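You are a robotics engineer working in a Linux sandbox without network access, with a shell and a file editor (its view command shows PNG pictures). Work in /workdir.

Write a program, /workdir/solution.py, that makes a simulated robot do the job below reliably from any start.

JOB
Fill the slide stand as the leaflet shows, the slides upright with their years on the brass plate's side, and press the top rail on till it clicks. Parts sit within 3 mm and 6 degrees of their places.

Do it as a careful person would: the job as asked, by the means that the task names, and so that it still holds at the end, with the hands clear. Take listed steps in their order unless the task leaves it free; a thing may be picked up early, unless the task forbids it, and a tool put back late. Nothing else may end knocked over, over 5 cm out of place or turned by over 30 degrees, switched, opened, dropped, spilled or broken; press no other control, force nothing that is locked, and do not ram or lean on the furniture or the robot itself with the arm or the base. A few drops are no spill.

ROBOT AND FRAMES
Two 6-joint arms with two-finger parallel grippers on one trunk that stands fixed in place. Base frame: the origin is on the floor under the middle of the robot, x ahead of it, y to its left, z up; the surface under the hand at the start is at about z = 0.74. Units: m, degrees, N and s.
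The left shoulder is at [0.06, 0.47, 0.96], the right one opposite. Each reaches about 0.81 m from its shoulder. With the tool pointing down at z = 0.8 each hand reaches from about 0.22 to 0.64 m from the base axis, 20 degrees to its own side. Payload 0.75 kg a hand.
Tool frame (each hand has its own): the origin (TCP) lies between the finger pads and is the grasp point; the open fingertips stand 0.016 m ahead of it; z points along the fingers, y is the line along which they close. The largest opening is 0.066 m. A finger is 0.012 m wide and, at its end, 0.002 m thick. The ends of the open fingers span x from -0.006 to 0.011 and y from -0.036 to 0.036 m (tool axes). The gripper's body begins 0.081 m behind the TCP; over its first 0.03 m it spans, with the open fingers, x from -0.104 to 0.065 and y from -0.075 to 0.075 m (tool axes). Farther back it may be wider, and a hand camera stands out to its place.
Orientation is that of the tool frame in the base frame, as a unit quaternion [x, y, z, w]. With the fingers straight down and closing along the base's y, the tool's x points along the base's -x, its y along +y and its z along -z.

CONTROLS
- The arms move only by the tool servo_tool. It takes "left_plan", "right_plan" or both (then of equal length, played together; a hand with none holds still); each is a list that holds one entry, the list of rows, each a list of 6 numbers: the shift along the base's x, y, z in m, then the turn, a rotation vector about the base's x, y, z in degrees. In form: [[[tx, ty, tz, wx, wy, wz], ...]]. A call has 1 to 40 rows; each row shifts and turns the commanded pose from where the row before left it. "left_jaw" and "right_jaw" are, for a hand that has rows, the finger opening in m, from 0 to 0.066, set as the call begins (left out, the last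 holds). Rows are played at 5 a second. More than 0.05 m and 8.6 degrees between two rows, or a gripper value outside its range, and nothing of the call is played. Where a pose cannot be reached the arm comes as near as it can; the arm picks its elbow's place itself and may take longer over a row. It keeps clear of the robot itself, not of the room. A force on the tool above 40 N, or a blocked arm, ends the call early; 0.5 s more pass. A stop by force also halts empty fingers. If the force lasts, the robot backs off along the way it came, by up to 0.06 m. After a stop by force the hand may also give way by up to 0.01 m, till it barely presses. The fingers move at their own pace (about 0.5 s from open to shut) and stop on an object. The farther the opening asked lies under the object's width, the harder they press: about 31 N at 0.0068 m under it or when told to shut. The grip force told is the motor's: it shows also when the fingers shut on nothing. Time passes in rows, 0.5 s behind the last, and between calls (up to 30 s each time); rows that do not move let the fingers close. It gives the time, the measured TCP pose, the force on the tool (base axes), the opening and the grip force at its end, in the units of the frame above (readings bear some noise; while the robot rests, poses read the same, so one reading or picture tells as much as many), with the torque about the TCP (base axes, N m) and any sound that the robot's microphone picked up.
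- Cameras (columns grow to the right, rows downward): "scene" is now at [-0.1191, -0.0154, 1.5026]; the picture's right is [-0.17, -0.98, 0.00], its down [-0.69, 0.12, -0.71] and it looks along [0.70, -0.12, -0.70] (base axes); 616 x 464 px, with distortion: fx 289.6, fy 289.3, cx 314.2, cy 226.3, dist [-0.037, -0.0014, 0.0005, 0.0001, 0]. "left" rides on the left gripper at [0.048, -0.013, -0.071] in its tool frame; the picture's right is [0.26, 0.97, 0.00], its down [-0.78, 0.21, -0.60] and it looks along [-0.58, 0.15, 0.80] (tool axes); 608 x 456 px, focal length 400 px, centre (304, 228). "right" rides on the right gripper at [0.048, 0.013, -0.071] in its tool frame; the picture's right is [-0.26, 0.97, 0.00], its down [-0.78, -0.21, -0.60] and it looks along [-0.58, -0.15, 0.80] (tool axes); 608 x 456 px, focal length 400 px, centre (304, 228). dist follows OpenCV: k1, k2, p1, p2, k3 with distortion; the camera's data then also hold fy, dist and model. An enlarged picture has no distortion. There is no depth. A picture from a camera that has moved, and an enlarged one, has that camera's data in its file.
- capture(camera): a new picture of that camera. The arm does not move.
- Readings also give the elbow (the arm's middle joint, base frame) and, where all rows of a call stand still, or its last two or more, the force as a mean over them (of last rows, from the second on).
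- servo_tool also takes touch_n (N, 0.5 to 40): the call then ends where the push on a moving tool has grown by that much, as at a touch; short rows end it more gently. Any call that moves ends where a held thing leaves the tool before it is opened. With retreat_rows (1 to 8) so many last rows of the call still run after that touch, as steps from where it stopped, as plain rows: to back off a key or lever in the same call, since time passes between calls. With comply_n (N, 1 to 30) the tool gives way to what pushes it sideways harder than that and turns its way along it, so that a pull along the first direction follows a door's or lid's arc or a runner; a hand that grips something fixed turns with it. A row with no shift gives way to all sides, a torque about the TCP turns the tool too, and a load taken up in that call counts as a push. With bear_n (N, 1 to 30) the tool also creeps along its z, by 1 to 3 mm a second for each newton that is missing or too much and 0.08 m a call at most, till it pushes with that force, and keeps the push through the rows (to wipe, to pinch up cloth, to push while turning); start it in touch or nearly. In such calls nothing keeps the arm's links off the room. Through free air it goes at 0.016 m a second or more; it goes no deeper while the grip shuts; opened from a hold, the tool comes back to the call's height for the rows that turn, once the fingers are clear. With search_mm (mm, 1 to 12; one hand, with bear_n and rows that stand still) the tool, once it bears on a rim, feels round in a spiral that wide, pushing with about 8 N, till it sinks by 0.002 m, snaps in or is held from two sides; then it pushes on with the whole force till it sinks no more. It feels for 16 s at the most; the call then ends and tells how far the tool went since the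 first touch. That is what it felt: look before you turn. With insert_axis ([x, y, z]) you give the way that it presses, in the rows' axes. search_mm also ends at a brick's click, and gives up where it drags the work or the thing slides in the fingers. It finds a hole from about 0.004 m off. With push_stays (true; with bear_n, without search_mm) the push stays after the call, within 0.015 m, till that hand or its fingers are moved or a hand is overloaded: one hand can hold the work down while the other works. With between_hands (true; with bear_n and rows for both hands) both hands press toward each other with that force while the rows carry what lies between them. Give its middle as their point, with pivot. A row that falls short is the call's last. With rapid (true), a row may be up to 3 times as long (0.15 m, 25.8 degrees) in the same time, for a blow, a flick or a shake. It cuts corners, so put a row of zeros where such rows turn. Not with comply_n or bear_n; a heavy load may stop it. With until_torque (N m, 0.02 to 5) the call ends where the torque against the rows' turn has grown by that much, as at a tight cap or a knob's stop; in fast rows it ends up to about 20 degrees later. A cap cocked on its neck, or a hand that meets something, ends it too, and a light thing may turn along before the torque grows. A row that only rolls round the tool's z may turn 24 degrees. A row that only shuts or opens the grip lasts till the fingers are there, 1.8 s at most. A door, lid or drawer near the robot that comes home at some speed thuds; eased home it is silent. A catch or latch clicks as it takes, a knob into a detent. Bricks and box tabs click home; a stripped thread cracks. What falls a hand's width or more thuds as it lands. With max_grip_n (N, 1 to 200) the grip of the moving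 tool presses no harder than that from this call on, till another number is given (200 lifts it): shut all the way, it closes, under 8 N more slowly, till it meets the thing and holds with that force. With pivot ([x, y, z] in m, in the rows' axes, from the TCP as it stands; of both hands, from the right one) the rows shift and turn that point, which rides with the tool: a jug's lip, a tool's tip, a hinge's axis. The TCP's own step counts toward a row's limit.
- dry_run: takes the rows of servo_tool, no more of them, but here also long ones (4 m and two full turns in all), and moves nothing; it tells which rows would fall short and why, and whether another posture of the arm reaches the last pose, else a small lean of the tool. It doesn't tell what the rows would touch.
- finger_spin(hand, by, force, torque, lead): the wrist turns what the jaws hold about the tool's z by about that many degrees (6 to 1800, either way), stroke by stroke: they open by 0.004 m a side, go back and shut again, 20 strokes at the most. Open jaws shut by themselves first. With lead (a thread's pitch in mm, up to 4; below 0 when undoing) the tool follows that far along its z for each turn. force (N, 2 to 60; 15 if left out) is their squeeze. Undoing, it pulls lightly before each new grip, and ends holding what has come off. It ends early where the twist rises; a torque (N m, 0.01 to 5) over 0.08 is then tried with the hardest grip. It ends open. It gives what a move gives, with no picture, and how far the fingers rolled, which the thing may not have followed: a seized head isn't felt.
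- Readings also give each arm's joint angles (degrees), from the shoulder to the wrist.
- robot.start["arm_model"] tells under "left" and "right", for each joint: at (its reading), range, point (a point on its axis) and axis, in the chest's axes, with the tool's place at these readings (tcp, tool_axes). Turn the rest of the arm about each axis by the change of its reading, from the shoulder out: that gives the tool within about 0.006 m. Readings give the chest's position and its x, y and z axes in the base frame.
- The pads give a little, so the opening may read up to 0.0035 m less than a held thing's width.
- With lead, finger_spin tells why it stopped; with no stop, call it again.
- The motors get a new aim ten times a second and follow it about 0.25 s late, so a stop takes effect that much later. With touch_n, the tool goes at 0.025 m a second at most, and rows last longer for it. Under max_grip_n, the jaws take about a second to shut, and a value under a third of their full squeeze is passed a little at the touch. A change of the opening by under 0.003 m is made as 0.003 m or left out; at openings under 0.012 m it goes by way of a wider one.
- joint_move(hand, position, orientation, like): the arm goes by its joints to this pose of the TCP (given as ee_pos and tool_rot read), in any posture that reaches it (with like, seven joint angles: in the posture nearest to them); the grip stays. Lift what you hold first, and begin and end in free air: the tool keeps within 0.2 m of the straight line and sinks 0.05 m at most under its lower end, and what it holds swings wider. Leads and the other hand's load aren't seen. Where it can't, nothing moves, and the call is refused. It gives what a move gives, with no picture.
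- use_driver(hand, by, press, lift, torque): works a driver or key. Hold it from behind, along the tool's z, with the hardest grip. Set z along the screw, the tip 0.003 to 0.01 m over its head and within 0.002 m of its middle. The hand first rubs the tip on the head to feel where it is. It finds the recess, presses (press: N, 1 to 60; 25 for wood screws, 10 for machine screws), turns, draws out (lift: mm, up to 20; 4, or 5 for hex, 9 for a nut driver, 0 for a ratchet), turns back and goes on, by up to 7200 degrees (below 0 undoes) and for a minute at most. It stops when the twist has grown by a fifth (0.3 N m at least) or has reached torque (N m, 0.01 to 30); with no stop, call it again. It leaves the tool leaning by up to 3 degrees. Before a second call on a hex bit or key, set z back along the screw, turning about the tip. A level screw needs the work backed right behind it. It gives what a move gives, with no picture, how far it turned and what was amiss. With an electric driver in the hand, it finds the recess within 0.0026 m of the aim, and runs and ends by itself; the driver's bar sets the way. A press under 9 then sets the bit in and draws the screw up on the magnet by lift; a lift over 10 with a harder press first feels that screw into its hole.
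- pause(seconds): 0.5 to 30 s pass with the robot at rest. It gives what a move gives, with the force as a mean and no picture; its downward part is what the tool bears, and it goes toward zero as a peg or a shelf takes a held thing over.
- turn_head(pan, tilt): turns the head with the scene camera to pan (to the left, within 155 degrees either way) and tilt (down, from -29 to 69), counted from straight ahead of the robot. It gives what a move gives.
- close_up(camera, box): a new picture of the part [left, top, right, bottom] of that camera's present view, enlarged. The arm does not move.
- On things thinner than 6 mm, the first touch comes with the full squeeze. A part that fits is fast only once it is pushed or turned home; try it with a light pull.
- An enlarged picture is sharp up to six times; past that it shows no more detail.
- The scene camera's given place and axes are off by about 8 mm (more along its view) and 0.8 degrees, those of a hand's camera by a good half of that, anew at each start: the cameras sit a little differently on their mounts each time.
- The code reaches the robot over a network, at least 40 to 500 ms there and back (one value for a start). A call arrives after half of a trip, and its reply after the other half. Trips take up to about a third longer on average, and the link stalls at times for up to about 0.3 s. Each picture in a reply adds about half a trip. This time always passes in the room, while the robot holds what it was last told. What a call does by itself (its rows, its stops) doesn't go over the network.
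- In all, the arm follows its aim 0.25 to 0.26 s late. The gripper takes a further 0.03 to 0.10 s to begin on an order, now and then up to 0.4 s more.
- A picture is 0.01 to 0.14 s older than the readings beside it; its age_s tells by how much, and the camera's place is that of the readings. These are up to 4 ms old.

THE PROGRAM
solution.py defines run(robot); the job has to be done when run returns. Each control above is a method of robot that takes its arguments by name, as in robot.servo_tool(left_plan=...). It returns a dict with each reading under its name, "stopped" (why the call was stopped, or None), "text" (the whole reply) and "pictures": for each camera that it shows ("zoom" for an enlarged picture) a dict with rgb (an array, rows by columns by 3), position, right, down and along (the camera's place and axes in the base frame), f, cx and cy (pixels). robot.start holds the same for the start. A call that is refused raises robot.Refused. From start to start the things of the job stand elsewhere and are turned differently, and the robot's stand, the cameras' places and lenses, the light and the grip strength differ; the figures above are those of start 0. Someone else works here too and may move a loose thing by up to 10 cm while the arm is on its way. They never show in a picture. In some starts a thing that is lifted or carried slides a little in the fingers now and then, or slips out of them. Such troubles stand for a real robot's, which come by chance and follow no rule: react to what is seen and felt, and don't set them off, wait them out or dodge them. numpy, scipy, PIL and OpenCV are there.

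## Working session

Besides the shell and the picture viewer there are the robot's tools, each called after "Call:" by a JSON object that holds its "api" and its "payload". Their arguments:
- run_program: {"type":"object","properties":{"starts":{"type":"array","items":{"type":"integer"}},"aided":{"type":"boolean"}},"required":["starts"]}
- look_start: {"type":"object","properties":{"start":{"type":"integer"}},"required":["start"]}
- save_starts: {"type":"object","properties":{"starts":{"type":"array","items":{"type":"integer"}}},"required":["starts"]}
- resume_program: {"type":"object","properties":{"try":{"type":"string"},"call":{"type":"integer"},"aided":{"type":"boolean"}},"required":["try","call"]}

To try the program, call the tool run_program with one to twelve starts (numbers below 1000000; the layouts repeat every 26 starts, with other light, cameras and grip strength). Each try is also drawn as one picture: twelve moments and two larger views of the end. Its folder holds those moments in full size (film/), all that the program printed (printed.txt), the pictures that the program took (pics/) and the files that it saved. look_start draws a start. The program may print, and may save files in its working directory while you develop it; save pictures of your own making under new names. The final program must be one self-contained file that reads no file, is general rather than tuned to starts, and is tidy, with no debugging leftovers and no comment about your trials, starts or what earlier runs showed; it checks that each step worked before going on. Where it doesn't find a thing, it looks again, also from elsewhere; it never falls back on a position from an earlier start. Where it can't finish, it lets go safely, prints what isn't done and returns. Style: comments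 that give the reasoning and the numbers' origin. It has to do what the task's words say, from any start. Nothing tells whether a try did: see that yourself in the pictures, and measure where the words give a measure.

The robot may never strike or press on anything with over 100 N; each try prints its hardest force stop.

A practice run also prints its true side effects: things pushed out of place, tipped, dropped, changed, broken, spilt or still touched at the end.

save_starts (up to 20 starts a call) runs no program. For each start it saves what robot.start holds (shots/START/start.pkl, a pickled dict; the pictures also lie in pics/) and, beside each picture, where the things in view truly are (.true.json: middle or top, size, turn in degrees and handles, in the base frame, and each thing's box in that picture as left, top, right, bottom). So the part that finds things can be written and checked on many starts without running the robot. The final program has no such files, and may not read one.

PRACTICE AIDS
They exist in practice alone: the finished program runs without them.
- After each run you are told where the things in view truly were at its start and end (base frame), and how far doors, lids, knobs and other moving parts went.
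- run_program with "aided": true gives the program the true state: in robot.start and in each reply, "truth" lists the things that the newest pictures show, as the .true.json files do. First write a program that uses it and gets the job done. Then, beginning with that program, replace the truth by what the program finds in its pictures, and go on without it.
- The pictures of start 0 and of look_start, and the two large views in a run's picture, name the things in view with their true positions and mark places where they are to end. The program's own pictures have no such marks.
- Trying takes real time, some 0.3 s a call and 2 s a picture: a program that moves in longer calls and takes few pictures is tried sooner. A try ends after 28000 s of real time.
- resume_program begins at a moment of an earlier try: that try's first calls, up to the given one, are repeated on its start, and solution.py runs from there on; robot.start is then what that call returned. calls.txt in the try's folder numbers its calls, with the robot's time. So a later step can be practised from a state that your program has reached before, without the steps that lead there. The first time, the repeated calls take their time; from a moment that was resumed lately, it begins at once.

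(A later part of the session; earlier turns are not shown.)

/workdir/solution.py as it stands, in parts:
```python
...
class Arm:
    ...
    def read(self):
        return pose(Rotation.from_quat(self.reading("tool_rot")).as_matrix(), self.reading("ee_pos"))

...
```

```bash
cd /workdir; head -c 29000 src/f_job.py
```

```text
# --------------------------------------------------------------------------------------
# The job
# --------------------------------------------------------------------------------------
# The leaflet, seen from the brass plate: 1972 (red), 1974 (yellow) and 1975 (blue) from left to
# right below, then 1979 (green), 1981 (white) and 1984 (purple) above them.
SLOT = {c: shift(PITCH * (i % 3 - 1), 0, BASE_TOP + SIDE * (i // 3 + 0.5)) for i, c in enumerate(COLOURS)}
MOUTH = {c: at_height(SLOT[c], POST_TOP + SIDE / 2) for c in COLOURS}     # about to enter its grooves
SLIDE_TILTS = (0, 10, 20, 30, 38)
NARROW = 0.042      # an opening for taking a post or the rail where there is little room
HALF_TURN = turn("z", 180)


def back_off(T, distance):
    """Tool pose T drawn back between straight up and along the fingers."""
    way = UP - T[:3, 2]
    return shift(*distance * way / norm(way)) @ T


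def same_way(T, before):
    """T or T turned end for end, whichever is nearer to the pose before."""
    return T @ HALF_TURN if before is not None and T[:3, 0] @ before[:3, 0] < 0 else T


class Job:
    def __init__(self, robot):
        self.link = Link(robot)
        self.arms = [Arm(self.link, side) for side in SHOULDER]
        self.head = self.level = None
        self.stand = Thing("stand", STAND, None, STAND_BULK)
        self.rail = Thing("rail", RAIL, None, RAIL_BULK)
        self.holders = []
        self.slides = {c: Thing(c, SLIDE[c], None) for c in COLOURS}
        self.seat = {}          # colour: holder
        self.placed = []        # colours in the stand
        self.origin = None      # where the stand was before it was first slid
        self.plate_found = self.capped = False

    # ---- what stands where -------------------------------------------------------------

    def group(self, thing):
        """A thing with all that sits in it."""
        if thing is self.stand:
            return [thing] + [self.slides[c] for c in self.placed] + [self.rail] * self.capped
        return [thing] + [self.slides[c] for c in self.seat if self.seat[c] is thing]

    def relocate(self, thing, T):
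        for member in self.group(thing)[1:]:
            member.T = T @ inv(thing.T) @ member.T
        thing.T = T

    def carrier(self, thing):
        """The arm that has the thing in its hand, if any."""
        return next((arm for arm in self.arms if arm.load is thing), None)

    @property
    def rail_lies(self):
        return not self.capped and not self.carrier(self.rail)

    def obstacles(self, *but):
        return [t for t in [self.stand, *self.holders] + [self.rail] * self.rail_lies if t not in but]

    def around(self, *but):
        """All that may be in a picture besides these things and what sits in them."""
        carried = [arm for arm in self.arms if arm.load]
        for arm in carried:
            arm.load.T = arm.true @ arm.held
        return [member for t in self.obstacles(*but) for member in self.group(t)] + [arm.load for arm in carried]

    def other(self, arm):
        return self.arms[1 - self.arms.index(arm)]

    def survey(self):
        """Finds everything on the table afresh, with the hands out of the picture."""
        for arm in sorted(self.arms, key=lambda a: a.load is not None):
            arm.park()
        if self.head is None:
            for arm in self.arms:
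                arm.find_mount()
            self.head = Head(self.link)
        overview = self.head.overview()
        found = self.head.find(overview, "stand", STAND) + self.head.find(overview, "holder", HOLDER, 2)
        if self.level is None:
            self.level = levelling(overview.T[:3, 3], [T for T, _ in found])
        if self.rail_lies:
            found += self.head.find(overview, "rail", RAIL)
        eye = carry(self.level, overview.T[:3, 3])
        poses, views = [grounded(eye, self.level @ T) for T, _ in found], [view for _, view in found]
        for view, T, (seen, _) in zip(views, poses, found):
            view.T = T @ inv(seen) @ view.T
        self.relocate(self.stand, same_way(poses[0], self.stand.T))
        if self.rail_lies:
            self.rail.T = poses[3]
        if self.holders:
            distances = [[norm(gap(holder.T, T)[:2]) for T in poses[1:3]] for holder in self.holders]
            for holder, i in zip(self.holders, linear_sum_assignment(distances)[1]):
                self.relocate(holder, same_way(poses[1 + i], holder.T))
        else:
            self.find_slides(poses[1:3], views[1:3])
        if not self.plate_found:
            self.find_plate(views[0])
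        trace("surveyed", self)

    def find_slides(self, poses, views):
        """Which way round the two holders lie, and which slide stands in which seat."""
        holders, matches = [], []
        for T, view in zip(poses, views):
            holder, ways = Thing("holder", HOLDER, T, HOLDER_BULK), (T, T @ HALF_TURN)
            match = np.nan_to_num([[[colour_match(view, way @ seat, c, [holder, self.stand]) for c in COLOURS]
                                    for seat in SEATS] for way in ways], nan=0.5)
            best = match.max(2).sum(1).argmax()
            holder.T = ways[best]
            holders.append(holder)
            matches += list(match[best])
        seats, colours = linear_sum_assignment(matches, maximize=True)
        if np.sort(np.array(matches)[seats, colours])[1] < 0.5:     # one may be hidden; it is the one left over
            raise Trouble("the six slides are not all seen in their holders")
        self.holders = holders
        for seat, colour in zip(seats, np.array(COLOURS)[colours]):
            self.seat[colour] = holders[seat // 3]
            self.slides[colour].T = holders[seat // 3].T @ SEATS[seat % 3]

    def find_plate(self, view):
        """Turns the stand's model so that its plate lies where the real one does. If the head
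        sees neither long side well, the hands look."""
        side = plate_side(view, self.stand, self.around(self.stand))
        for arm in sorted(self.arms, key=lambda a: norm(SHOULDER[a.side] - self.stand.T[:3, 3])):
            if side == 0:
                eye = SHOULDER[arm.side] + [0.2, 0, 0]
                face = np.sign(carry(inv(self.stand.T), eye)[1])
                azimuths = yaw_of(self.stand.T) + face * np.array([90, 65, 115, 45, 135])
                arm.travel(self.vantage(arm, carry(self.stand.T, [0, 0, 0.04]), azimuths, 0.33, (15, 25, 35)))
                side = plate_side(self.sight(arm, self.stand), self.stand, self.around(self.stand))
        if side == 0:
            raise Trouble("the brass plate is not seen")
        if side < 0:
            self.stand.T = self.stand.T @ HALF_TURN
        self.plate_found = True

    def sight(self, arm, thing, mm=7.0, degrees=3.0, view=None):
        """One picture that tells the arm where it is relative to the thing."""
        view = view or arm.look()
        things, others = self.group(thing), self.around(thing)
        fit = arm.locate(view, things, others, mm, degrees)
        if fit and thing is self.stand and not fit.good(0.85):
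            # Had it been pushed along by one post's pitch, most of the outline would still fit.
            for x in (-PITCH, PITCH):
                moved = [Thing(t.name, t.parts, thing.T @ shift(x) @ inv(thing.T) @ t.T) for t in things]
                if Fit([view], moved, others, thing.T, spread([2, 0.5, 0.5], 0.3)).refine((3, 2)).share > fit.share + 0.1:
                    raise Trouble("the stand is not where it was")
        if not fit:
            raise Trouble(f"the {thing.name} is not where it was")
        return view

    def vantage(self, arm, point, azimuths, distance, tilts=(0, 12, 24)):
        """A tool pose that shows the point between the open fingers, from the first of the
        azimuths and tilts that the arm can take with room to spare."""
        poses = np.array([shift(*point) @ turn("z", azimuth + 90) @ turn("x", tilt) @ turn("z", 90) @ pose(DOWN)
                          @ shift(*-distance * arm.mount[:3, 2] - arm.mount[:3, 3])
                          for azimuth in azimuths for tilt in tilts])
        room = np.min([arm.slack(poses), body_clearance(poses, self.obstacles()) - 0.02,
                       hand_clearance(poses, self.other(arm).true) - 0.02], axis=0)
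        return poses[np.argmax(np.minimum(room, 0.01))]

    # ---- taking hold, and sliding things over the table --------------------------------

    def approach(self, arm, thing, target):
        """Comes to just above the target, with a look from afar and one from there."""
        self.other(arm).park()
        arm.travel(back_off(target, 0.075), jaw=OPEN)
        self.sight(arm, thing)
        arm.settle(back_off(target, 0.034), 0.003)
        return self.sight(arm, thing, 3, 1.5)

    def seize(self, arm, thing, G, width):
        """Takes the stand or the rail from above, with the jaws as wide open as there is room for."""
        target, others = thing.T @ G, self.obstacles(thing)
        self.approach(arm, thing, target)
        if thing is self.rail:      # one plain bar does not show well how far away it is
            opening = next((w for w in (OPEN, 0.054) if finger_clearance(target, w, others) > 0.008), NARROW)
            arm.settle(shift(z=0.008) @ target, 0.002, jaw=opening)
            arm.feel_table()
            arm.glide(target, step=0.005)
        else:
            arm.settle(target, 0.002, jaw=NARROW)
        if abs(arm.grip(0) - width) > 0.004:
            raise Trouble(f"the grip on the {thing.name} failed")

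    def let_go(self, arm):
        arm.load = None
        arm.grip(np.clip(arm.reading("width") + 0.012, 0.045, OPEN))
        arm.glide(back_off(arm.true, 0.055), step=0.015)

    def shove(self, thing, grips, width, penalty, is_done):
        """Slides a thing over the table, with as many fresh grips as the arms' reach calls for,
        to where the penalty is least."""
        for _ in range(8):
            if is_done(thing.T):
                return
            arms, others = [arm for arm in self.arms if arm.load is None], self.obstacles(thing)
            path = Floor(thing, others, grips, arms).way(penalty)
            if path is None or len(path) < 2:
                break
            if thing is self.stand:
                # It may twist in the jaws; after under a quarter turn it is still plain which end is which.
                path = path[np.cumprod(np.abs(wrap(yaw_of(path) - yaw_of(thing.T))) < 80) > 0]
            best = (0, None, None, 0)
            for arm, (G, drawback) in itertools.product(arms, grips):
                T = path @ G
                room = np.minimum(arm.slack(T) - 0.006, body_clearance(T, others) - 0.015)
                steps = int(np.cumprod(room > 0).sum())
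                if (steps > 1 and arm.slack(back_off(T[0], 0.034)) > 0.006 and body_clearance(T[0], [thing]) > 0.015
                        and finger_clearance(T[0], NARROW, others) > 0.002):
                    merit = (steps + 6 * (steps == len(path))) / (1 + 0.25 * drawback) + 100 * min(room[:steps].min(), 0.02)
                    best = max(best, (merit, arm, G, steps), key=lambda b: b[0])
            _, arm, G, steps = best
            if arm is None:
                break
            trace("shove", thing, arm, G, path, steps)
            self.seize(arm, thing, G, width)
            self.drag(arm, thing, path[:steps], G)
            self.survey()
        if not is_done(thing.T):
            raise Trouble(f"the {thing.name} cannot be slid to where it is needed")

    def drag(self, arm, thing, path, G):
        if thing is self.stand and self.origin is None:
            self.origin = thing.T
        # The hand takes most of the weight (the stand's is 7 N), or friction would twist the
        # thing out of the jaws, but it leaves no height to fall.
        error, lift = gap(arm.true, arm.read), (5 if thing is self.stand else 2) * arm.give()[2]
        tools = [nudge(shift(z=lift) @ T @ G, -error) for T in path]
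        poses = [arm.aim]
        for T in tools + [shift(z=-lift) @ tools[-1]]:
            poses += route(arm.side, poses[-1], T, 0.013, 4.5)
        try:
            arm.play(poses[1:], touching=True)
        finally:
            self.relocate(thing, flattened(nudge(arm.read, error) @ inv(G)))
        trace("dragged", thing.T[:2, 3].round(3), round(yaw_of(thing.T)))
        arm.relax()
        self.let_go(arm)

    # ---- the work place ----------------------------------------------------------------

    def slide_options(self, colour, stand):
        """(arm, grip, spare reach) for each way to bring a slide to the stand at poses `stand`."""
        options, slide = [], self.slides[colour]
        entering = stand @ shift(z=0.02) @ MOUTH[colour]
        arm = self.carrier(slide)
        if arm:
            return [(arm, inv(arm.held), arm.slack(entering @ inv(arm.held)))]
        still = Thing("stand", STAND, on_table(0, 0, 0), STAND_BULK)
        for arm, G in itertools.product(self.arms, map(slide_grip, SLIDE_TILTS)):
            taking = slide.T @ G
            spare = arm.slack(np.array([taking, shift(z=0.025) @ taking])).min() + 0.015
            if spare > 0.015:
                spare = np.minimum(spare, arm.slack(entering @ G))
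                options.append((arm, G, np.minimum(spare, body_clearance(still.T @ inv(stand) @ taking, [still]))))
        return options

    def cap_reach(self, arm, G, stand):
        """The spare reach for putting the rail, held by grip G, on the stand: one way round and
        the other. A hand that leans away from its shoulder leaves the other no room to watch."""
        T = np.array([[shift(z=z) @ stand @ CAP @ way @ G for way in (np.eye(4), HALF_TURN)] for z in (0.035, 0)])
        return np.minimum(arm.slack(T), 0.04 - 0.1 * T[..., 1, 2] * np.sign(SHOULDER[arm.side][1])).min(0)

    def ease(self, stand, names):
        """The spare reach for the most awkward of these parts, with the stand at poses `stand`."""
        def spares(name):
            if name in self.slides:
                return [option[2] for option in self.slide_options(name, stand)]
            arm = self.carrier(self.rail)
            grips = [(arm, inv(arm.held))] if arm else [(a, top_grip(0, 0.009, 0, 0)) for a in self.arms]
            return [self.cap_reach(a, G, stand).max(0) for a, G in grips]

        return np.min([np.max([np.full(stand.shape[:-2], -1.0)] + spares(name), axis=0) for name in names], axis=0)

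    def bring_stand(self, name):
        """The two shoulders are 0.94 m apart, so the stand has to be close before the robot for
        both hands to reach into it. It is slid there, and the rail out of its way first."""
        def penalty(P):
            cost = np.full(len(P), np.inf)
            near = (P[:, 0, 3] < 0.46) & (np.abs(P[:, 1, 3]) < 0.2)
            if near.any():
                cost[near] = 40 * np.maximum(0.035 - self.ease(P[near], to_do), 0)
            return cost

        in_hand = any(arm.load for arm in self.arms)
        to_do = [name] if in_hand else [c for c in COLOURS if c not in self.placed] + ["rail"]
        if self.ease(self.stand.T, [name]) > 0.008 and (self.placed or in_hand or self.ease(self.stand.T, to_do) > 0.02):
            return
        grips = POST_GRIPS if self.placed else BARE_POST_GRIPS
        path = Floor(self.stand, self.holders, grips, [arm for arm in self.arms if arm.load is None]).way(penalty)
        if path is None:
            raise Trouble("there is no room to bring the stand within reach")
        if self.rail_lies:
            self.ready_rail(path)
        self.shove(self.stand, grips, 0.0125, penalty, lambda T: self.ease(T, to_do) > 0.02)

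    # ---- slides ------------------------------------------------------------------------

    def fetch_slide(self, colour):
        slide, holder = self.slides[colour], self.seat[colour]
        options = self.slide_options(colour, self.stand.T)
        if not options:
            raise Trouble(f"the {colour} slide is out of reach")
        # Of the ways with reach to spare, the one nearest to 20 degrees of tilt gives the best view.
        arm, G, spare = max(options, key=lambda o: min(o[2], 0.035) - abs(lean_of(o[1]) - 160) / 5000)
        trace("slide", colour, arm, G, spare)
        view = self.approach(arm, holder, slide.T @ G)
        # The slide is free to stand anywhere along its groove.
        fit = fit_near([view], [slide], [t for t in self.group(holder) if t is not slide], slide.T, spread([3, 0.3, 0.3], 0.3))
        trace("slide", view, fit)
        if fit.good():
            slide.T = fit.motion @ slide.T
        trace("year", float(year_contrast(view, slide)))
        arm.settle(slide.T @ G, 0.002, jaw=0.061)
        if abs(arm.grip(SIDE - 0.006) - SIDE) > 0.004:
            raise Trouble(f"the grip on the {colour} slide failed")
        arm.carry_off(slide)
        del self.seat[colour]
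        arm.move_by(z=0.028, step=0.007)

    def sight_slide(self, arm, target, mm=2.5, degrees=1.0):
        """One picture of the held slide and the stand. Returns how far the slide is off the target."""
        view, slide = arm.look(), arm.load
        slide.T = arm.true @ arm.held
        # It can slip in the jaws' plane, and turn about the line of closing.
        fit = fit_either(view, [slide], self.group(self.stand), slide.T, spread(1.5, [3, 1.5, 1.5]), spread([2, 2, 6], [8, 3, 3]))
        trace("held", view, fit)
        if not fit.good():
            raise Trouble(f"the {slide.name} slide is not seen in the hand")
        slide.T = fit.motion @ slide.T
        arm.held = inv(arm.true) @ slide.T
        view.hide(slide)
        self.sight(arm, self.stand, mm, degrees, view)
        slide.T = arm.true @ arm.held
        return gap(inv(target) @ slide.T, np.eye(4))

    def feed(self, arm, mouth):
        """Lowers the held slide into the grooves under mouth, which take it within 2.5 mm."""
        self.other(arm).park()
        # For the first look the hand is held more upright, or the stand would be out of its view.
        tilt = np.degrees(np.arcsin(arm.held[2, 1]))
        arm.travel(shift(z=0.03) @ mouth @ turn("x", np.clip(tilt, -12, 12) - tilt) @ inv(arm.held))
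        self.sight_slide(arm, mouth, 7, 3)
        for _ in range(6):
            arm.settle(shift(z=0.006) @ mouth @ inv(arm.held))
            off = self.sight_slide(arm, mouth)
            trace("over", off)
            if np.abs(off[:2]).max() > 0.0013 or norm(off[3:]) > np.radians(2):
                continue
            # Down till the fingertips are 4 mm above the posts.
            tool = mouth @ inv(arm.held)
            room = min(carry(tool, p.corners)[:, 2].min() for p in finger_parts(SIDE)) - TABLE - POST_TOP - 0.004
            arm.glide(shift(z=-min(room, 0.018)) @ tool, step=0.006)
            off = self.sight_slide(arm, mouth)
            trace("in", off)
            if off[2] < -0.007 and np.abs(off[:2]).max() < 0.0025:
                return
        raise Trouble(f"the {arm.load.name} slide does not go into its grooves")

    def fill(self, colour):
        slide = self.slides[colour]
        self.bring_stand(colour)
        if not self.carrier(slide):
            self.fetch_slide(colour)
        arm = self.carrier(slide)
        self.feed(arm, self.stand.T @ MOUTH[colour])
        arm.load = None
        arm.grip(0.06)
        slide.T = self.stand.T @ SLOT[colour]
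        self.placed.append(colour)
        arm.move_by(z=0.025, jaw=OPEN)
        faces = sorted(yaw_of(self.stand.T) + np.array([-90, 90]), key=lambda a: abs(wrap(a - yaw_of(arm.true))))
        arm.travel(self.vantage(arm, slide.T[:3, 3], faces, 0.27, (12, 24, 0)))
        view = self.sight(arm, self.stand)
        fit = fit_near([view], [slide], [t for t in self.group(self.stand) if t is not slide], slide.T, spread(1, 1))
        trace("seated", view, fit)
        trace("colour", float(colour_match(view, slide.T, colour, [t for t in self.group(self.stand) if t is not slide])), float(year_contrast(view, slide)))

    # ---- the rail ----------------------------------------------------------------------

    def capping_options(self, stand):
        """(arm, grip, merit) for each grip with which the rail can be put on."""
        options = []
        for arm, (G, drawback) in itertools.product(self.arms, CAPPING_GRIPS):
            spare = self.cap_reach(arm, G, stand).max()
            if spare > 0.015 or drawback == 0:
                options.append((arm, G, min(spare, 0.03) - drawback / 200))
        return options

    def capping_merits(self, options, rail, stand):
        """Per option and rail pose, the least of its merit and the room there is for taking the rail."""
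        things = [*self.holders, Thing("stand", STAND, stand, STAND_BULK)]
        merits = np.array([np.minimum(merit, arm.slack(rail @ G)) for arm, G, merit in options])
        for merit, (_, G, _) in zip(merits, options):
            worth = (merit > 0) & (merit > merits.max(0) - 0.008)
            T = rail[worth] @ G
            room = np.minimum(body_clearance(T, things) - 0.005, finger_clearance(T, NARROW, things) + 0.006)
            merit[worth] = np.minimum(merit[worth], room)
            merit[~worth] = np.minimum(merit[~worth], 0)
        return merits

    def ready_rail(self, path):
        """Slides the rail off the stand's path, to where a hand can take it near its middle."""
        def gap_to_path(P):
            points = P[..., None, :3, 3] + np.linspace(-0.1, 0.1, 9)[:, None] * P[..., None, :3, 0]
            return np.min([(np.abs(carry(inv(T), points)[..., :2]) - STAND_BULK[0][:2]).max(-1).min(-1)
                           for T in path], axis=0) - RAIL_BULK[0][1]

        def ease(P):
            return self.capping_merits(options, P, path[-1]).max(0)

        def penalty(P):
            cost = np.where(gap_to_path(P) > 0.03, 0, np.inf)
            if np.any(cost == 0):
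                cost[cost == 0] = 40 * np.maximum(0.02 - ease(P[cost == 0]), 0)
            return cost

        def is_done(T):
            if len(path) > 1:
                return gap_to_path(T) > 0.018
            return ease(T[None]) > 0.008

        options = self.capping_options(path[-1])
        self.shove(self.rail, RAIL_GRIPS, 0.02, penalty, is_done)

    def fetch_rail(self):
        self.ready_rail([self.stand.T])
        options = self.capping_options(self.stand.T)
        arm, G, _ = options[self.capping_merits(options, self.rail.T[None], self.stand.T).argmax()]
        trace("cap", arm, G)
        self.seize(arm, self.rail, G, 0.02)
        arm.carry_off(self.rail)
        arm.move_by(z=0.02)

    def sight_rail(self, watcher):
        """Finds the rail over the stand. The hand that holds it sees little else, so the other
        hand looks, from two places some 70 degrees apart."""
        rail, stand, point = self.rail, self.group(self.stand), carry(self.stand.T @ CAP, [0, 0, 0])
        side = 90 * np.sign(SHOULDER[watcher.side][1])
        *places, middle = [self.vantage(watcher, point, side + way * np.array([35, 25, 45, 15, 5]), 0.33, (24, 32, 18))
                           for way in (1, -1, 0)]
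        first, second = sorted(places, key=lambda T: norm(gap(T, watcher.true)[:3]))
        if norm(gap(first, watcher.true)[:3]) > 0.02:
            watcher.travel(middle, first, jaw=OPEN)
        views = [self.sight(watcher, self.stand)]
        watcher.travel(middle, second)
        views.append(self.sight(watcher, self.stand))
        sigma = spread([9, 6, 6], 3)
        fit = max((Fit(views, [rail], stand, rail.T, sigma, fit_wide(view, [rail], stand, rail.T, sigma).d).refine((10, 6, 4, 3))
                   for view in views), key=lambda f: f.score)
        fit = slid_along(fit, rail.T)
        for view in views:
            trace("rail", view, fit)
        if not fit.good():
            raise Trouble("the rail is not seen over the stand")
        rail.T = fit.motion @ rail.T
        arm = self.carrier(rail)
        if arm:
            arm.held = inv(arm.true) @ rail.T
        return gap(inv(same_way(self.stand.T @ CAP, rail.T)) @ rail.T, np.eye(4))

    def cap(self):
        self.bring_stand("rail")
        if not self.carrier(self.rail):
            self.fetch_rail()
        arm = self.carrier(self.rail)
        cap = self.stand.T @ CAP @ turn("z", 180 * self.cap_reach(arm, inv(arm.held), self.stand.T).argmax())
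        self.other(arm).park()
        arm.travel(shift(z=0.035) @ cap @ inv(arm.held))
        clicks = self.link.clicks
        self.seat_rail(arm, cap)
        if not arm.press(lambda: self.link.clicks > clicks):
            arm.move_by(z=0.02)
            raise Trouble("the rail does not click")
        self.capped, self.rail.T = True, cap
        self.let_go(arm)
        self.other(arm).park()

    def seat_rail(self, arm, cap):
        watcher = self.other(arm)
        trace("rail", self.sight_rail(watcher))
        for attempt in range(6):
            arm.settle(shift(z=RAIL_SKIRT + 0.005) @ cap @ inv(arm.held))
            off = self.sight_rail(watcher)
            trace("rail over", off)
            # The skirt has 3 mm of play all round; the ends are 0.1 m from the middle.
            if max(abs(off[0]), abs(off[1]) + 0.1 * abs(off[5])) > 0.002 + 0.0003 * attempt or abs(off[4]) > np.radians(1.5):
                continue
            arm.glide(shift(z=-0.002) @ cap @ inv(arm.held), step=0.005)
            off = self.sight_rail(watcher)
            trace("rail on", off)
            if off[2] + 0.09 * abs(off[4]) < RAIL_SKIRT - 0.0015:
                return
        raise Trouble("the rail does not go over the posts")

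    def put_back(self):
        """Slides the finished stand, by its rail, to where it stood."""
        def misses(P):
            return (norm(P[..., :2, 3] - self.origin[:2, 3], axis=-1) / 0.05,
                    np.abs(wrap(yaw_of(P) - yaw_of(self.origin))) / 30)

        # The task allows 5 cm and 30 degrees; 3 cm and 18 degrees leave room for what is mis-seen.
        if self.origin is not None:
            self.shove(self.stand, CAPPED_GRIPS, 0.02, lambda P: 5 * np.hypot(*misses(P)), lambda T: max(misses(T)) < 0.6)

    # ---- setbacks ----------------------------------------------------------------------

    def withdraw(self):
        """After a setback: lets go of what is only being slid, and keeps what is being carried."""
        for arm in self.arms:
            arm.resume()
            if arm.load is None and arm.read[2, 3] < CLEAR - 0.03:
                self.let_go(arm)
```

```bash
cd /workdir; tail -c +29001 src/f_job.py; echo ------; cat dev/aid.py; echo -----; cat dev/e8.py; echo ----; cat dev/sim.py; cat dev/build.py dev/ed.py dev/p.py dev/ov.py dev/dv.py dev/slips.py
```

```text
------
import pickle, time
np.set_printoptions(precision=4,suppress=True,linewidth=170)
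def mmdeg(d): return np.r_[d[:3]*1e3,np.degrees(d[3:])].round(1)
TRUTH={}
def take_truth(r):
    for t in r.get('truth') or []:
        n=t['name']
        if 'framed' in n: n=n.split()[0]
        elif n=='slide stand': n='stand'
        elif n=='top rail': n='rail'
        else: continue
        TRUTH[n]=t
_call=Link.call
NCALL=[0]
def call(self,control,**a):
    r=_call(self,control,**a); take_truth(r); NCALL[0]+=1
    with open('texts.txt','a') as f: f.write(f'--- {NCALL[0]} {control} '+str({k:(len(v[0]) if k.endswith('plan') else v) for k,v in a.items()})+'\n'+r['text']+'\n')
    if control not in('capture','close_up'):
        t=r['text'].lower()
        for w in ('thud','click','sound','crack','heard'):
            if w in t: print('   SOUND',NCALL[0],[l for l in t.split('\n') if w in l][0][:200]); break
        if r['stopped']: print('   STOP',NCALL[0],r['stopped'][:200])
    return r
Link.call=call
NOV=[0]
def overlay(v,things,others=(),tag=''):
    im=(255*(v.rgb/255.)**(1/1.3)).astype(np.uint8)[...,::-1].copy()
    P,N,S=outline(v,things,others,step=3.0); U=v.project(P)
    for u in U[v.shows(U)].round().astype(int): im[u[1],u[0]]=(0,255,0)
    cv2.putText(im,f'{NOV[0]} c{NCALL[0]} {tag}',(4,16),0,0.5,(0,0,255),1)
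    cv2.imwrite(f'ov_{NOV[0]:03d}.png',im); NOV[0]+=1
def true_survey(job):
    job.link.call('capture',camera='scene'); T=TRUTH
    job.stand.T=on_table(*T['stand']['centre'][:2],T['stand']['yaw'])
    job.rail.T=on_table(*T['rail']['centre'][:2],T['rail']['yaw'])
    job.holders=[]; job.seat={}
    for h,cs in (('left',('blue','purple','yellow')),('right',('white','red','green'))):
        p=(np.array(T[cs[2]]['centre'])+(np.array(T[cs[0]]['centre'])+T[cs[1]]['centre'])/2)/2
        H=Thing('holder',HOLDER,on_table(*p[:2],T[cs[0]]['yaw']),HOLDER_BULK); job.holders.append(H)
        for c,S in zip(cs,SEATS): job.slides[c].T=H.T@S; job.seat[c]=H
def trace(tag,*a):
    if isinstance(a[0],View):
        v,f=a[:2]; moved=[Thing(t.name,t.parts,f.motion@t.T) for t in f.things]
        print(f'{NCALL[0]:3d} ov{NOV[0]} {tag} {f.things[0].name} {f.share:.2f}/{f.points}',mmdeg(f.d)); overlay(v,moved,f.others,tag)
    elif tag=='surveyed':
        j=a[0]; print(f'{NCALL[0]:3d} surveyed',*[f'{t.name} {t.T[:2,3].round(3)} {yaw_of(t.T):.0f}' for t in j.obstacles()],'| truth',*[f"{n} {np.round(TRUTH[n]['centre'][:2],3)} {TRUTH[n]['yaw']:.0f}" for n in ('stand','rail') if n in TRUTH])
    elif tag=='shove':
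        th,arm,G,path,steps=a; print(f'{NCALL[0]:3d} shove',th.name,arm.side,'x',G[0,3].round(3),'z-axis',G[:3,2].round(2),'y-axis',G[:3,1].round(2),f'{steps}/{len(path)}',path[0][:2,3],round(yaw_of(path[0])),'->',path[steps-1][:2,3],round(yaw_of(path[steps-1])))
    else:
        print(f'{NCALL[0]:3d}',tag,*[x.side if isinstance(x,Arm) else mmdeg(x) if np.shape(x)==(6,) else (x[:3,3].round(3),x[:3,2].round(2)) if np.shape(x)==(4,4) else np.round(x,3) if isinstance(x,float) else x for x in a])
def show(a,tag=''):
    print(NCALL[0],tag,'t',a.link.now['time_s'],'true',a.true[:3,3],'read-cmd',mmdeg(gap(a.read,a.command)),'F',a.reading('force'),'w',a.reading('width'),a.reading('finger_force'))
def tr(link,*names):
    link.call('capture',camera='scene')
    for n in names: t=TRUTH[n]; print('   truth',n,t['centre'],t['yaw'],t.get('tilt'))


def save_state(job,name):
    st=dict(stand=job.stand.T,rail=job.rail.T,origin=job.origin,holders=[h.T for h in job.holders],placed=job.placed,capped=job.capped,
        seat={c:job.holders.index(h) for c,h in job.seat.items()},slides={c:s.T for c,s in job.slides.items()},
        head=job.head.cast,level=job.level,
        arms=[{**{k:v for k,v in a.__dict__.items() if k not in('link','load')},'load':a.load and a.load.name} for a in job.arms],ncall=NCALL[0])
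    pickle.dump(st,open(name,'wb'))
def load_state(robot,name):
    st=pickle.load(open(name,'rb')); job=Job.__new__(Job); link=Link(robot)
    _init=Arm.__init__; Arm.__init__=lambda a,l,s:a.__dict__.update(link=l,side=s); Job.__init__(job,robot); Arm.__init__=_init
    job.stand.T=st['stand']; job.rail.T=st.get('rail'); job.origin=st['origin']; job.placed=st.get('placed',list(COLOURS)); job.capped=st.get('capped',False)
    job.holders=[Thing('holder',HOLDER,T,HOLDER_BULK) for T in st['holders']]
    job.seat={c:job.holders[i] for c,i in st.get('seat',{}).items()}
    for c in COLOURS: job.slides[c].T=st['slides'][c] if 'slides' in st else job.stand.T@SLOT[c]
    for a,d in zip(job.arms,st['arms']):
        a.__dict__.update(d); n=d.get('load','rail' if a.side==st.get('side') else None); a.load=n and {**job.slides,'rail':job.rail}[n]
    NCALL[0]=st.get('ncall',0); job.level=st.get('level'); job.plate_found=True
    job.head=Head(job.link)
    if 'head' in st: job.head.cast=st['head']
    else: job.head.overview()
    return job


import builtins
_LOG=open('log.txt','w')
def print(*a):
    s=' '.join(str(x) for x in a); _LOG.write(s+'\n'); _LOG.flush()
    if any(w in s for w in ('TROUBLE','DROPPED','DONE','SOUND','STOP','truth ','Not done')) and 'surveyed' not in s or VERBOSE[0]: builtins.print(s[:170])
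VERBOSE=[False]
-----
def run(robot):
    job=Job(robot); take_truth(robot.start)
    for attempt in range(6):
        try:
            job.withdraw(); job.survey()
            for c in COLOURS:
                if c not in job.placed: job.fill(c); save_state(job,f'state_{NCALL[0]}.pkl')
            if not job.capped: job.cap(); save_state(job,f'state_{NCALL[0]}.pkl')
            job.put_back()
            for a in job.arms: a.park()
            print('DONE calls',NCALL[0],'time',job.link.now['time_s'],'cpu',time.process_time())
            break
        except Dropped as e:
            print(NCALL[0],'DROPPED',e); save_state(job,f'state_{NCALL[0]}.pkl')
            for a in job.arms: a.park()
            tr(job.link,e.thing.name); break
        except (Trouble,robot.Refused) as e: print(NCALL[0],'TROUBLE',e)
----
"""Kinematic stand-in: checks the planning of all layouts without the simulator."""
import sys,os
os.environ['OMP_NUM_THREADS']=os.environ['OPENBLAS_NUM_THREADS']='1'
exec(open('dv.py').read())
VERB='-v' in sys.argv; SHAKE=int(([a[2:] for a in sys.argv if a.startswith('-d')] or [0])[0])
_print=print
exec(open('aid.py').read().replace("Link.call=call","").replace("open('log.txt','w')","open('/dev/null','w')")); print=_print
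class R:
    def __init__(s,n): s.start=start(n); s.n=n
class Good:
    share=1; d=np.zeros(6); motion=np.eye(4)
    def good(s,*a): return True
def fake(job):
    L=job.link; L.now=dict(L.now)
    def setp(a,T): L.now[a.side+'_ee_pos']=T[:3,3]; L.now[a.side+'_tool_rot']=Rotation.from_matrix(T[:3,:3]).as_quat()
    def play(a,readings,jaw=None,touching=False,**o):
        NCALL[0]+=1
        for T in readings:
            U=tool_pose(a.side,joints(a.side,T)); job.worst=max(job.worst,norm(gap(U,T)[:3]) if T[2,3]<0.93 else 0)
        if readings: setp(a,U); a.aim=a.read
        if jaw is not None: L.now[a.side+'_width']=jaw
    Arm.play=play; Arm.look=lambda a:None; Arm.feel_table=lambda a:None; Arm.press=lambda a,f:True
    Arm.grip=lambda a,j:SIDE if j>0.04 else 0.0163
    Job.sight=lambda *a,**k:None
    Job.survey=lambda s:[a.park() for a in s.arms]
    def drag(s,arm,thing,path,G):
        if thing is s.stand and s.origin is None: s.origin=thing.T
        job.legs.append(thing.name[0]+str(len(path))); arm.play(list(path@G)); s.relocate(thing,path[-1]); s.let_go(arm)
    Job.drag=drag
    Job.sight_slide=lambda s,arm,target,*a:gap(inv(target)@arm.true@arm.held,np.eye(4))
    def sight_rail(s,w):
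        point=carry(s.stand.T@CAP,[0,0,0]); side=90*np.sign(SHOULDER[w.side][1]); arm=s.other(w)
        P=[s.vantage(w,point,side+way*np.array([35,25,45,15,5]),0.33,(24,32,18)) for way in (1,-1,0)]
        job.note=f'cap {arm.side[0]} lean {180-lean_of(arm.true):.0f} slack {slack(arm.side,arm.true):.3f} watcher {[round(float(w.slack(p)),3) for p in P]} apart {hand_clearance(np.array(P),arm.true).min():.3f} sep {abs(wrap(yaw_of(P[0])-yaw_of(P[1]))):.0f}'
        s.rail.T=arm.true@arm.held
        return gap(inv(same_way(s.stand.T@CAP,s.rail.T))@s.rail.T,np.eye(4))
    Job.sight_rail=sight_rail
fit_near=lambda *a:Good(); year_contrast=lambda *a:1.; colour_match=lambda *a:1.
_tr=trace
trace=lambda t,*a: None if a[0] is None or not VERB else _tr(t,*a)
def one(n):
    t0=time.time(); job=Job(R(n)); job.worst=0; job.legs=[]; job.note=''; fake(job); job.survey()
    for k,(c,y) in layout(n).items(): TRUTH[k]=dict(centre=c,yaw=y)
    job.link.call=lambda *a,**k:None
    true_survey(job)
    if SHAKE:
        rng=np.random.default_rng(n+100*SHAKE)
        for _ in range(200):
            a=rng.uniform(0,7); T=shift(*rng.uniform(.05,.1)*np.array([np.cos(a),np.sin(a)]))@job.stand.T
            pts=carry(T,rim(.12,.045,0.005))
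            if clearance(np.eye(4),pts,job.obstacles(job.stand))>0.01 and pts[:,0].min()>0.2 and pts[:,0].max()<0.74: job.stand.T=T; break
    home=job.stand.T
    try:
        for c in COLOURS: job.fill(c)
        w=job.stand.T; job.cap(); job.legs.append('|'); job.put_back()
        return f"{n} ok {' '.join(job.legs)} {w[:2,3].round(2)} {yaw_of(w):.0f} clip {job.worst:.3f} {job.note} {time.time()-t0:.0f}s"
    except Trouble as e: return f'{n} TROUBLE {e} {job.legs}'
if __name__=='__main__':
    import multiprocessing as mp
    with mp.Pool(os.cpu_count()) as p:
        for r in p.imap(one,[int(a) for a in sys.argv[1:] if a.isdigit()] or range(26)): print(r)
import sys,glob
fs=sorted(glob.glob('/workdir/src/[a-z]_*.py'))
if len(sys.argv)>1 and sys.argv[1].startswith('upto='): fs=[f for f in fs if f.split('/')[-1][0]<=sys.argv[1][5]]; sys.argv.pop(1)
open('/workdir/solution.py','w').write(''.join(open(f).read() for f in fs)+''.join('\n\n'+open('/workdir/dev/'+a).read() for a in sys.argv[1:]))
def sub(f,a,b):
    f='/workdir/src/'+f; s=open(f).read(); assert s.count(a)>=1,(f,a); open(f,'w').write(s.replace(a,b))
def between(f,a,b,new):
    f='/workdir/src/'+f; s=open(f).read(); i=s.index(a); j=s.index(b,i) if b else len(s); open(f,'w').write(s[:i]+new+s[j:])
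from ed import *
sub('d_plan.py','''def finger_clearance(''','''def hand_clearance(T, other):
    """The gap between two hands, each taken as a ball round its fingers and one round its body."""
    balls = (((0, 0, -0.02, 1), 0.045), ((-0.02, 0, -0.11, 1), 0.115))
    return np.min([norm(T @ a - other @ b, axis=-1) - r - s for a, r in balls for b, s in balls], axis=0)


def finger_clearance(''')
sub('f_job.py','''        room = np.minimum(arm.slack(poses), body_clearance(poses, self.obstacles()) - 0.02)
''','''        room = np.min([arm.slack(poses), body_clearance(poses, self.obstacles()) - 0.02,
                       hand_clearance(poses, self.other(arm).true) - 0.02], axis=0)
''')
import sys,glob
from sheet import sheet
run=sys.argv[1]; o=dict(a.split('=') for a in sys.argv[2:] if '=' in a); ids=[a for a in sys.argv[2:] if '=' not in a]
d=glob.glob(f'/workdir/runs/{run}*')[0]
fs=sorted(glob.glob(d+'/**/ov_*.png',recursive=True)); num=lambda f:int(f[-7:-4])
if ids:
    keep=[]
    for a in ids:
        lo,hi=(a.split('-')+[a])[:2]; keep+=[f for f in fs if int(lo)<=num(f)<=int(hi)]
    fs=keep
sheet(fs,'/workdir/pics/s.png',int(o.get('c',3)),float(o.get('s',1)),float(o.get('g',1)))
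import json,glob,pickle,time,sys
for _f in sorted(glob.glob('/workdir/src/[a-y]_*.py')): exec(compile(open(_f).read(),_f,'exec'))
from layouts import layout
np.set_printoptions(precision=4,suppress=True,linewidth=170)
def pic(f):
    p=json.load(open(f.replace('.png','.json'))); p['rgb']=cv2.imread(f)[...,::-1].copy(); return p
def rp(run,i): return pic(glob.glob(f'/workdir/runs/{run}*/pics/{i:03d}_*.png')[0])
def start(s): return pickle.load(open(f'/workdir/shots/{s}/start.pkl','rb'))
def mmdeg(d): return np.r_[d[:3]*1e3,np.degrees(d[3:])].round(2)
def overlay(v,things,others=(),gain=1.3):
    im=(255*(v.rgb/255.)**(1/gain)).astype(np.uint8)[...,::-1].copy()
    P,N,S=outline(v,things,others,step=3.0); U=v.project(P)
    for u in U[v.shows(U)].round().astype(int): im[u[1],u[0]]=(0,255,0)
    return im[:456,:608]
def grid(ims,c=3,s=1,out='/workdir/pics/s.png'):
    ims=[cv2.resize(i,None,fx=s,fy=s,interpolation=cv2.INTER_AREA) if s!=1 else i for i in ims]
    while len(ims)%c: ims.append(np.zeros_like(ims[0]))
    cv2.imwrite(out,np.vstack([np.hstack(ims[i:i+c]) for i in range(0,len(ims),c)]))
import glob,re,sys
for f in sorted(glob.glob(f'/workdir/runs/{sys.argv[1]}*/log.txt')):
    out=[]
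    for l in open(f):
        m=re.search(r'held (\w+) ([\d.]+)/(\d+) \[(.*)\]',l)
        if m:
            d=[float(x) for x in m.group(4).split()]
            if max(map(abs,d[:3]))>1.9 or max(map(abs,d[3:]))>3.5: out.append(f"{l.split()[0]}:{m.group(1)}{d}")
    print(f.split('/')[-2],*out)
```

```bash
cd /workdir; python3 dev/build.py aid.py e8.py; python3 -c "import ast;ast.parse(open('solution.py').read())"
```

```text
(no output)
```

Call:
{"api": "run_program", "payload": {"starts": [21,106,107,108,109,110,111,112], "aided": true}}

```text
start 21: the program ran to its end; ended at 456 s after 261 calls; force stops 1, the hardest at 40 N; side effects: none; picture: runs/019_start21/film.png
truly, at the start (base frame, m): slide stand middle [0.401, -0.015, 0.806], turned -7.0 degrees; red framed slide middle [0.514, -0.287, 0.773], turned -125.0 degrees; yellow framed slide middle [0.546, 0.248, 0.773], turned -63.0 degrees; blue framed slide middle [0.466, 0.251, 0.773], turned -63.0 degrees; green framed slide middle [0.593, -0.296, 0.773], turned -125.0 degrees; white framed slide middle [0.557, -0.225, 0.773], turned -125.0 degrees; purple framed slide middle [0.5, 0.183, 0.773], turned -63.0 degrees; top rail middle [0.601, 0.012, 0.749], turned 106.0 degrees; slide holder middle [0.514, 0.232, 0.749], turned -63.0 degrees; slide holder middle [0.564, -0.276, 0.749], turned -125.0 degrees
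truly, at the end (base frame, m): slide stand middle [0.341, 0.05, 0.806], turned 12.0 degrees; green framed slide middle [0.282, 0.038, 0.837], turned 12.0 degrees; white framed slide middle [0.377, 0.141, 0.741], turned 42.0 degrees; purple framed slide middle [0.398, 0.062, 0.837], turned 12.0 degrees; top rail middle [0.584, 0.014, 0.749], turned 112.0 degrees; slide holder middle [0.514, 0.233, 0.749], turned -63.0 degrees; slide holder middle [0.564, -0.276, 0.749], turned -125.0 degrees; slide leaflet middle [0.881, 0.016, 0.873], turned -88.0 degrees
143 TROUBLE the white slide is not seen in the hand
154 TROUBLE the white slide is not seen in the hand
166 TROUBLE the white slide is not seen in the hand
178 TROUBLE the white slide is not seen in the hand
227 TROUBLE the grip on the rail failed
   STOP 261 stopped in row 4 (left hand): the force on the tool passed its limit at 40 N (the readings are from after the stop); the commanded pose is now the measured on
261 TROUBLE the left arm was stopped: stopped in row 4 (left hand): the force on the tool passed its limit at 40 N (the readings are from after the stop); the commanded p

start 106: the program ran to its end; ended at 471 s after 244 calls; force stops 0; side effects: none; picture: runs/019_start106/film.png
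truly, at the start (base frame, m): slide stand middle [0.428, 0.104, 0.806], turned -118.0 degrees; red framed slide middle [0.413, -0.228, 0.773], turned -102.0 degrees; yellow framed slide middle [0.456, 0.337, 0.773], turned -122.0 degrees; blue framed slide middle [0.416, 0.407, 0.773], turned -122.0 degrees; green framed slide middle [0.49, -0.206, 0.773], turned -102.0 degrees; white framed slide middle [0.43, -0.154, 0.773], turned -102.0 degrees; purple framed slide middle [0.376, 0.342, 0.773], turned -122.0 degrees; top rail middle [0.58, 0.005, 0.749], turned -76.0 degrees; slide holder middle [0.426, 0.356, 0.749], turned -122.0 degrees; slide holder middle [0.456, -0.199, 0.749], turned -102.0 degrees
truly, at the end (base frame, m): slide stand middle [0.425, 0.099, 0.806], turned -118.0 degrees; red framed slide middle [0.452, 0.151, 0.787], turned -117.0 degrees; yellow framed slide middle [0.424, 0.098, 0.787], turned -117.0 degrees; blue framed slide middle [0.397, 0.047, 0.787], turned -118.0 degrees; green framed slide middle [0.452, 0.152, 0.837], turned -118.0 degrees; white framed slide middle [0.425, 0.099, 0.837], turned -117.0 degrees; purple framed slide middle [0.397, 0.046, 0.837], turned -118.0 degrees; top rail middle [0.425, 0.099, 0.875], turned -117.0 degrees; slide holder middle [0.427, 0.355, 0.749], turned -122.0 degrees; slide holder middle [0.456, -0.199, 0.749], turned -103.0 degrees
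   SOUND 105 heard: thud
   SOUND 225 heard: snap
DONE calls 244 time 465.6 cpu 65.840777249

start 107: the program ran to its end; ended at 439 s after 248 calls; force stops 0; side effects: none; picture: runs/019_start107/film.png
truly, at the start (base frame, m): slide stand middle [0.356, -0.142, 0.806], turned 109.0 degrees; red framed slide middle [0.565, -0.216, 0.773], turned -98.0 degrees; yellow framed slide middle [0.556, 0.316, 0.773], turned -71.0 degrees; blue framed slide middle [0.477, 0.329, 0.773], turned -71.0 degrees; green framed slide middle [0.64, -0.188, 0.773], turned -98.0 degrees; white framed slide middle [0.576, -0.141, 0.773], turned -98.0 degrees; purple framed slide middle [0.502, 0.257, 0.773], turned -71.0 degrees; top rail middle [0.374, 0.203, 0.749], turned -97.0 degrees; slide holder middle [0.605, -0.183, 0.749], turned -98.0 degrees
truly, at the end (base frame, m): slide stand middle [0.354, -0.129, 0.806], turned 103.0 degrees; red framed slide middle [0.368, -0.186, 0.787], turned 103.0 degrees; yellow framed slide middle [0.354, -0.13, 0.787], turned 104.0 degrees; blue framed slide middle [0.34, -0.071, 0.787], turned 103.0 degrees; green framed slide middle [0.368, -0.187, 0.837], turned 103.0 degrees; white framed slide middle [0.354, -0.129, 0.837], turned 103.0 degrees; purple framed slide middle [0.34, -0.072, 0.837], turned 103.0 degrees; top rail middle [0.354, -0.129, 0.875], turned -77.0 degrees; slide holder middle [0.523, 0.305, 0.749], turned -71.0 degrees
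   SOUND 68 heard: thud
   SOUND 88 heard: thud
124 TROUBLE the stand is not where it was
154 TROUBLE the stand is not where it was
   SOUND 228 heard: snap
DONE calls 248 time 436.3 cpu 63.274642132

start 108: the program ran to its end; ended at 535 s after 272 calls; force stops 0; side effects: none; picture: runs/019_start108/film.png
truly, at the start (base frame, m): slide stand middle [0.553, 0.074, 0.806], turned -93.0 degrees; red framed slide middle [0.541, -0.193, 0.773], turned -90.0 degrees; yellow framed slide middle [0.631, 0.322, 0.773], turned -86.0 degrees; blue framed slide middle [0.558, 0.354, 0.773], turned -86.0 degrees; green framed slide middle [0.611, -0.155, 0.773], turned -90.0 degrees; white framed slide middle [0.541, -0.117, 0.773], turned -90.0 degrees; purple framed slide middle [0.564, 0.278, 0.773], turned -86.0 degrees; top rail middle [0.398, 0.178, 0.749], turned 142.0 degrees; slide holder middle [0.576, -0.155, 0.749], turned -90.0 degrees; slide holder middle [0.596, 0.319, 0.749], turned -86.0 degrees
truly, at the end (base frame, m): slide stand middle [0.46, 0.096, 0.806], turned -83.0 degrees; red framed slide middle [0.453, 0.156, 0.787], turned -82.0 degrees; yellow framed slide middle [0.46, 0.097, 0.787], turned -83.0 degrees; blue framed slide middle [0.467, 0.037, 0.787], turned -83.0 degrees; green framed slide middle [0.452, 0.155, 0.837], turned -83.0 degrees; white framed slide middle [0.46, 0.097, 0.837], turned -83.0 degrees; purple framed slide middle [0.468, 0.037, 0.837], turned -83.0 degrees; top rail middle [0.46, 0.096, 0.875], turned 97.0 degrees; slide holder middle [0.596, 0.319, 0.749], turned -86.0 degrees
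37 TROUBLE the stand is not where it was
   SOUND 110 heard: thud
   SOUND 133 heard: thud
   SOUND 253 heard: snap
DONE calls 272 time 530.4 cpu 73.877887097

start 109: the program ran to its end; ended at 531 s after 286 calls; force stops 0; side effects: none; picture: runs/019_start109/film.png
truly, at the start (base frame, m): slide stand middle [0.549, -0.02, 0.806], turned 46.0 degrees; red framed slide middle [0.47, -0.307, 0.773], turned -104.0 degrees; yellow framed slide middle [0.614, 0.254, 0.773], turned -58.0 degrees; blue framed slide middle [0.534, 0.249, 0.773], turned -58.0 degrees; green framed slide middle [0.547, -0.287, 0.773], turned -104.0 degrees; white framed slide middle [0.489, -0.233, 0.773], turned -104.0 degrees; purple framed slide middle [0.574, 0.185, 0.773], turned -58.0 degrees; top rail middle [0.383, 0.199, 0.749], turned 103.0 degrees; slide holder middle [0.513, -0.279, 0.749], turned -104.0 degrees; slide holder middle [0.584, 0.235, 0.749], turned -58.0 degrees
truly, at the end (base frame, m): slide stand middle [0.55, -0.02, 0.806], turned 41.0 degrees; red framed slide middle [0.505, -0.059, 0.787], turned 41.0 degrees; yellow framed slide middle [0.549, -0.02, 0.787], turned 41.0 degrees; blue framed slide middle [0.594, 0.019, 0.787], turned 41.0 degrees; green framed slide middle [0.505, -0.059, 0.837], turned 41.0 degrees; white framed slide middle [0.55, -0.019, 0.837], turned 41.0 degrees; purple framed slide middle [0.594, 0.019, 0.837], turned 41.0 degrees; top rail middle [0.55, -0.02, 0.875], turned -139.0 degrees; slide holder middle [0.514, -0.279, 0.749], turned -104.0 degrees
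64 TROUBLE the stand is not where it was
176 TROUBLE the white slide does not go into its grooves
   SOUND 247 heard: snap
266 TROUBLE the head camera does not find the stand
DONE calls 286 time 526.5 cpu 84.33457687

start 110: the program ran to its end; ended at 482 s after 242 calls; force stops 0; side effects: none; picture: runs/019_start110/film.png
truly, at the start (base frame, m): slide stand middle [0.576, 0.092, 0.806], turned -68.0 degrees; red framed slide middle [0.471, -0.197, 0.773], turned -126.0 degrees; yellow framed slide middle [0.564, 0.328, 0.773], turned -115.0 degrees; blue framed slide middle [0.517, 0.392, 0.773], turned -115.0 degrees; green framed slide middle [0.55, -0.208, 0.773], turned -126.0 degrees; white framed slide middle [0.516, -0.135, 0.773], turned -126.0 degrees; purple framed slide middle [0.485, 0.323, 0.773], turned -115.0 degrees; top rail middle [0.314, 0.004, 0.749], turned 84.0 degrees; slide holder middle [0.532, 0.343, 0.749], turned -115.0 degrees; slide holder middle [0.522, -0.187, 0.749], turned -126.0 degrees
truly, at the end (base frame, m): slide stand middle [0.58, 0.103, 0.806], turned -66.0 degrees; red framed slide middle [0.556, 0.157, 0.787], turned -66.0 degrees; yellow framed slide middle [0.579, 0.103, 0.787], turned -66.0 degrees; blue framed slide middle [0.602, 0.049, 0.787], turned -66.0 degrees; green framed slide middle [0.556, 0.157, 0.837], turned -67.0 degrees; white framed slide middle [0.58, 0.102, 0.837], turned -66.0 degrees; purple framed slide middle [0.604, 0.049, 0.836], turned -66.0 degrees; top rail middle [0.58, 0.103, 0.875], turned 114.0 degrees; slide holder middle [0.533, 0.342, 0.749], turned -115.0 degrees
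   SOUND 223 heard: snap
DONE calls 242 time 477.3 cpu 60.031442428

start 111: the program ran to its end; ended at 1001 s after 442 calls; force stops 0; side effects: none; picture: runs/019_start111/film.png
truly, at the start (base frame, m): slide stand middle [0.576, 0.053, 0.806], turned -107.0 degrees; red framed slide middle [0.456, -0.248, 0.773], turned -59.0 degrees; yellow framed slide middle [0.575, 0.318, 0.773], turned -112.0 degrees; blue framed slide middle [0.525, 0.38, 0.773], turned -112.0 degrees; green framed slide middle [0.497, -0.18, 0.773], turned -59.0 degrees; white framed slide middle [0.417, -0.183, 0.773], turned -59.0 degrees; purple framed slide middle [0.496, 0.309, 0.773], turned -112.0 degrees; top rail middle [0.391, 0.167, 0.749], turned 114.0 degrees; slide holder middle [0.467, -0.198, 0.749], turned -59.0 degrees; slide holder middle [0.543, 0.332, 0.749], turned -112.0 degrees
truly, at the end (base frame, m): slide stand middle [0.583, 0.042, 0.806], turned -108.0 degrees; red framed slide middle [0.601, 0.098, 0.787], turned -108.0 degrees; yellow framed slide middle [0.583, 0.042, 0.787], turned -108.0 degrees; blue framed slide middle [0.565, -0.015, 0.787], turned -108.0 degrees; green framed slide middle [0.6, 0.098, 0.837], turned -108.0 degrees; white framed slide middle [0.583, 0.042, 0.837], turned -107.0 degrees; purple framed slide middle [0.564, -0.015, 0.837], turned -108.0 degrees; top rail middle [0.583, 0.042, 0.875], turned -107.0 degrees; slide holder middle [0.543, 0.331, 0.749], turned -112.0 degrees; slide holder middle [0.468, -0.197, 0.749], turned -59.0 degrees
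250 TROUBLE the rail does not go over the posts
282 TROUBLE the rail does not click
326 TROUBLE the rail does not go over the posts
375 TROUBLE the rail does not go over the posts
   SOUND 407 heard: snap
DONE calls 442 time 995.2 cpu 146.446768693

start 112: the program ran to its end; ended at 623 s after 293 calls; force stops 1, the hardest at 41 N; side effects: none; picture: runs/019_start112/film.png
truly, at the start (base frame, m): slide stand middle [0.575, 0.033, 0.806], turned 87.0 degrees; red framed slide middle [0.476, -0.296, 0.773], turned -112.0 degrees; yellow framed slide middle [0.569, 0.28, 0.773], turned -84.0 degrees; blue framed slide middle [0.496, 0.311, 0.773], turned -84.0 degrees; green framed slide middle [0.555, -0.287, 0.773], turned -112.0 degrees; white framed slide middle [0.505, -0.226, 0.773], turned -112.0 degrees; purple framed slide middle [0.503, 0.235, 0.773], turned -84.0 degrees; top rail middle [0.363, -0.028, 0.749], turned -51.0 degrees; slide holder middle [0.534, 0.277, 0.749], turned -84.0 degrees; slide holder middle [0.523, -0.274, 0.749], turned -112.0 degrees
truly, at the end (base frame, m): slide stand middle [0.567, 0.037, 0.806], turned 87.0 degrees; red framed slide middle [0.564, -0.021, 0.787], turned 87.0 degrees; yellow framed slide middle [0.567, 0.037, 0.787], turned 87.0 degrees; blue framed slide middle [0.57, 0.096, 0.787], turned 87.0 degrees; green framed slide middle [0.564, -0.022, 0.837], turned 87.0 degrees; white framed slide middle [0.567, 0.038, 0.837], turned 87.0 degrees; purple framed slide middle [0.57, 0.096, 0.837], turned 87.0 degrees; top rail middle [0.567, 0.037, 0.875], turned 87.0 degrees; slide holder middle [0.523, -0.274, 0.749], turned -113.0 degrees; slide holder middle [0.534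, 0.277, 0.749], turned -85.0 degrees
36 TROUBLE the stand is not where it was
   STOP 51 stopped in row 2 (right hand): the force on the tool passed its limit at 41 N (the readings are from after the stop); the commanded pose is now the measured on
51 TROUBLE the right arm was stopped: stopped in row 2 (right hand): the force on the tool passed its limit at 41 N (the readings are from after the stop); the commanded 
   SOUND 273 heard: snap
DONE calls 293 time 617.1 cpu 86.498320057
```

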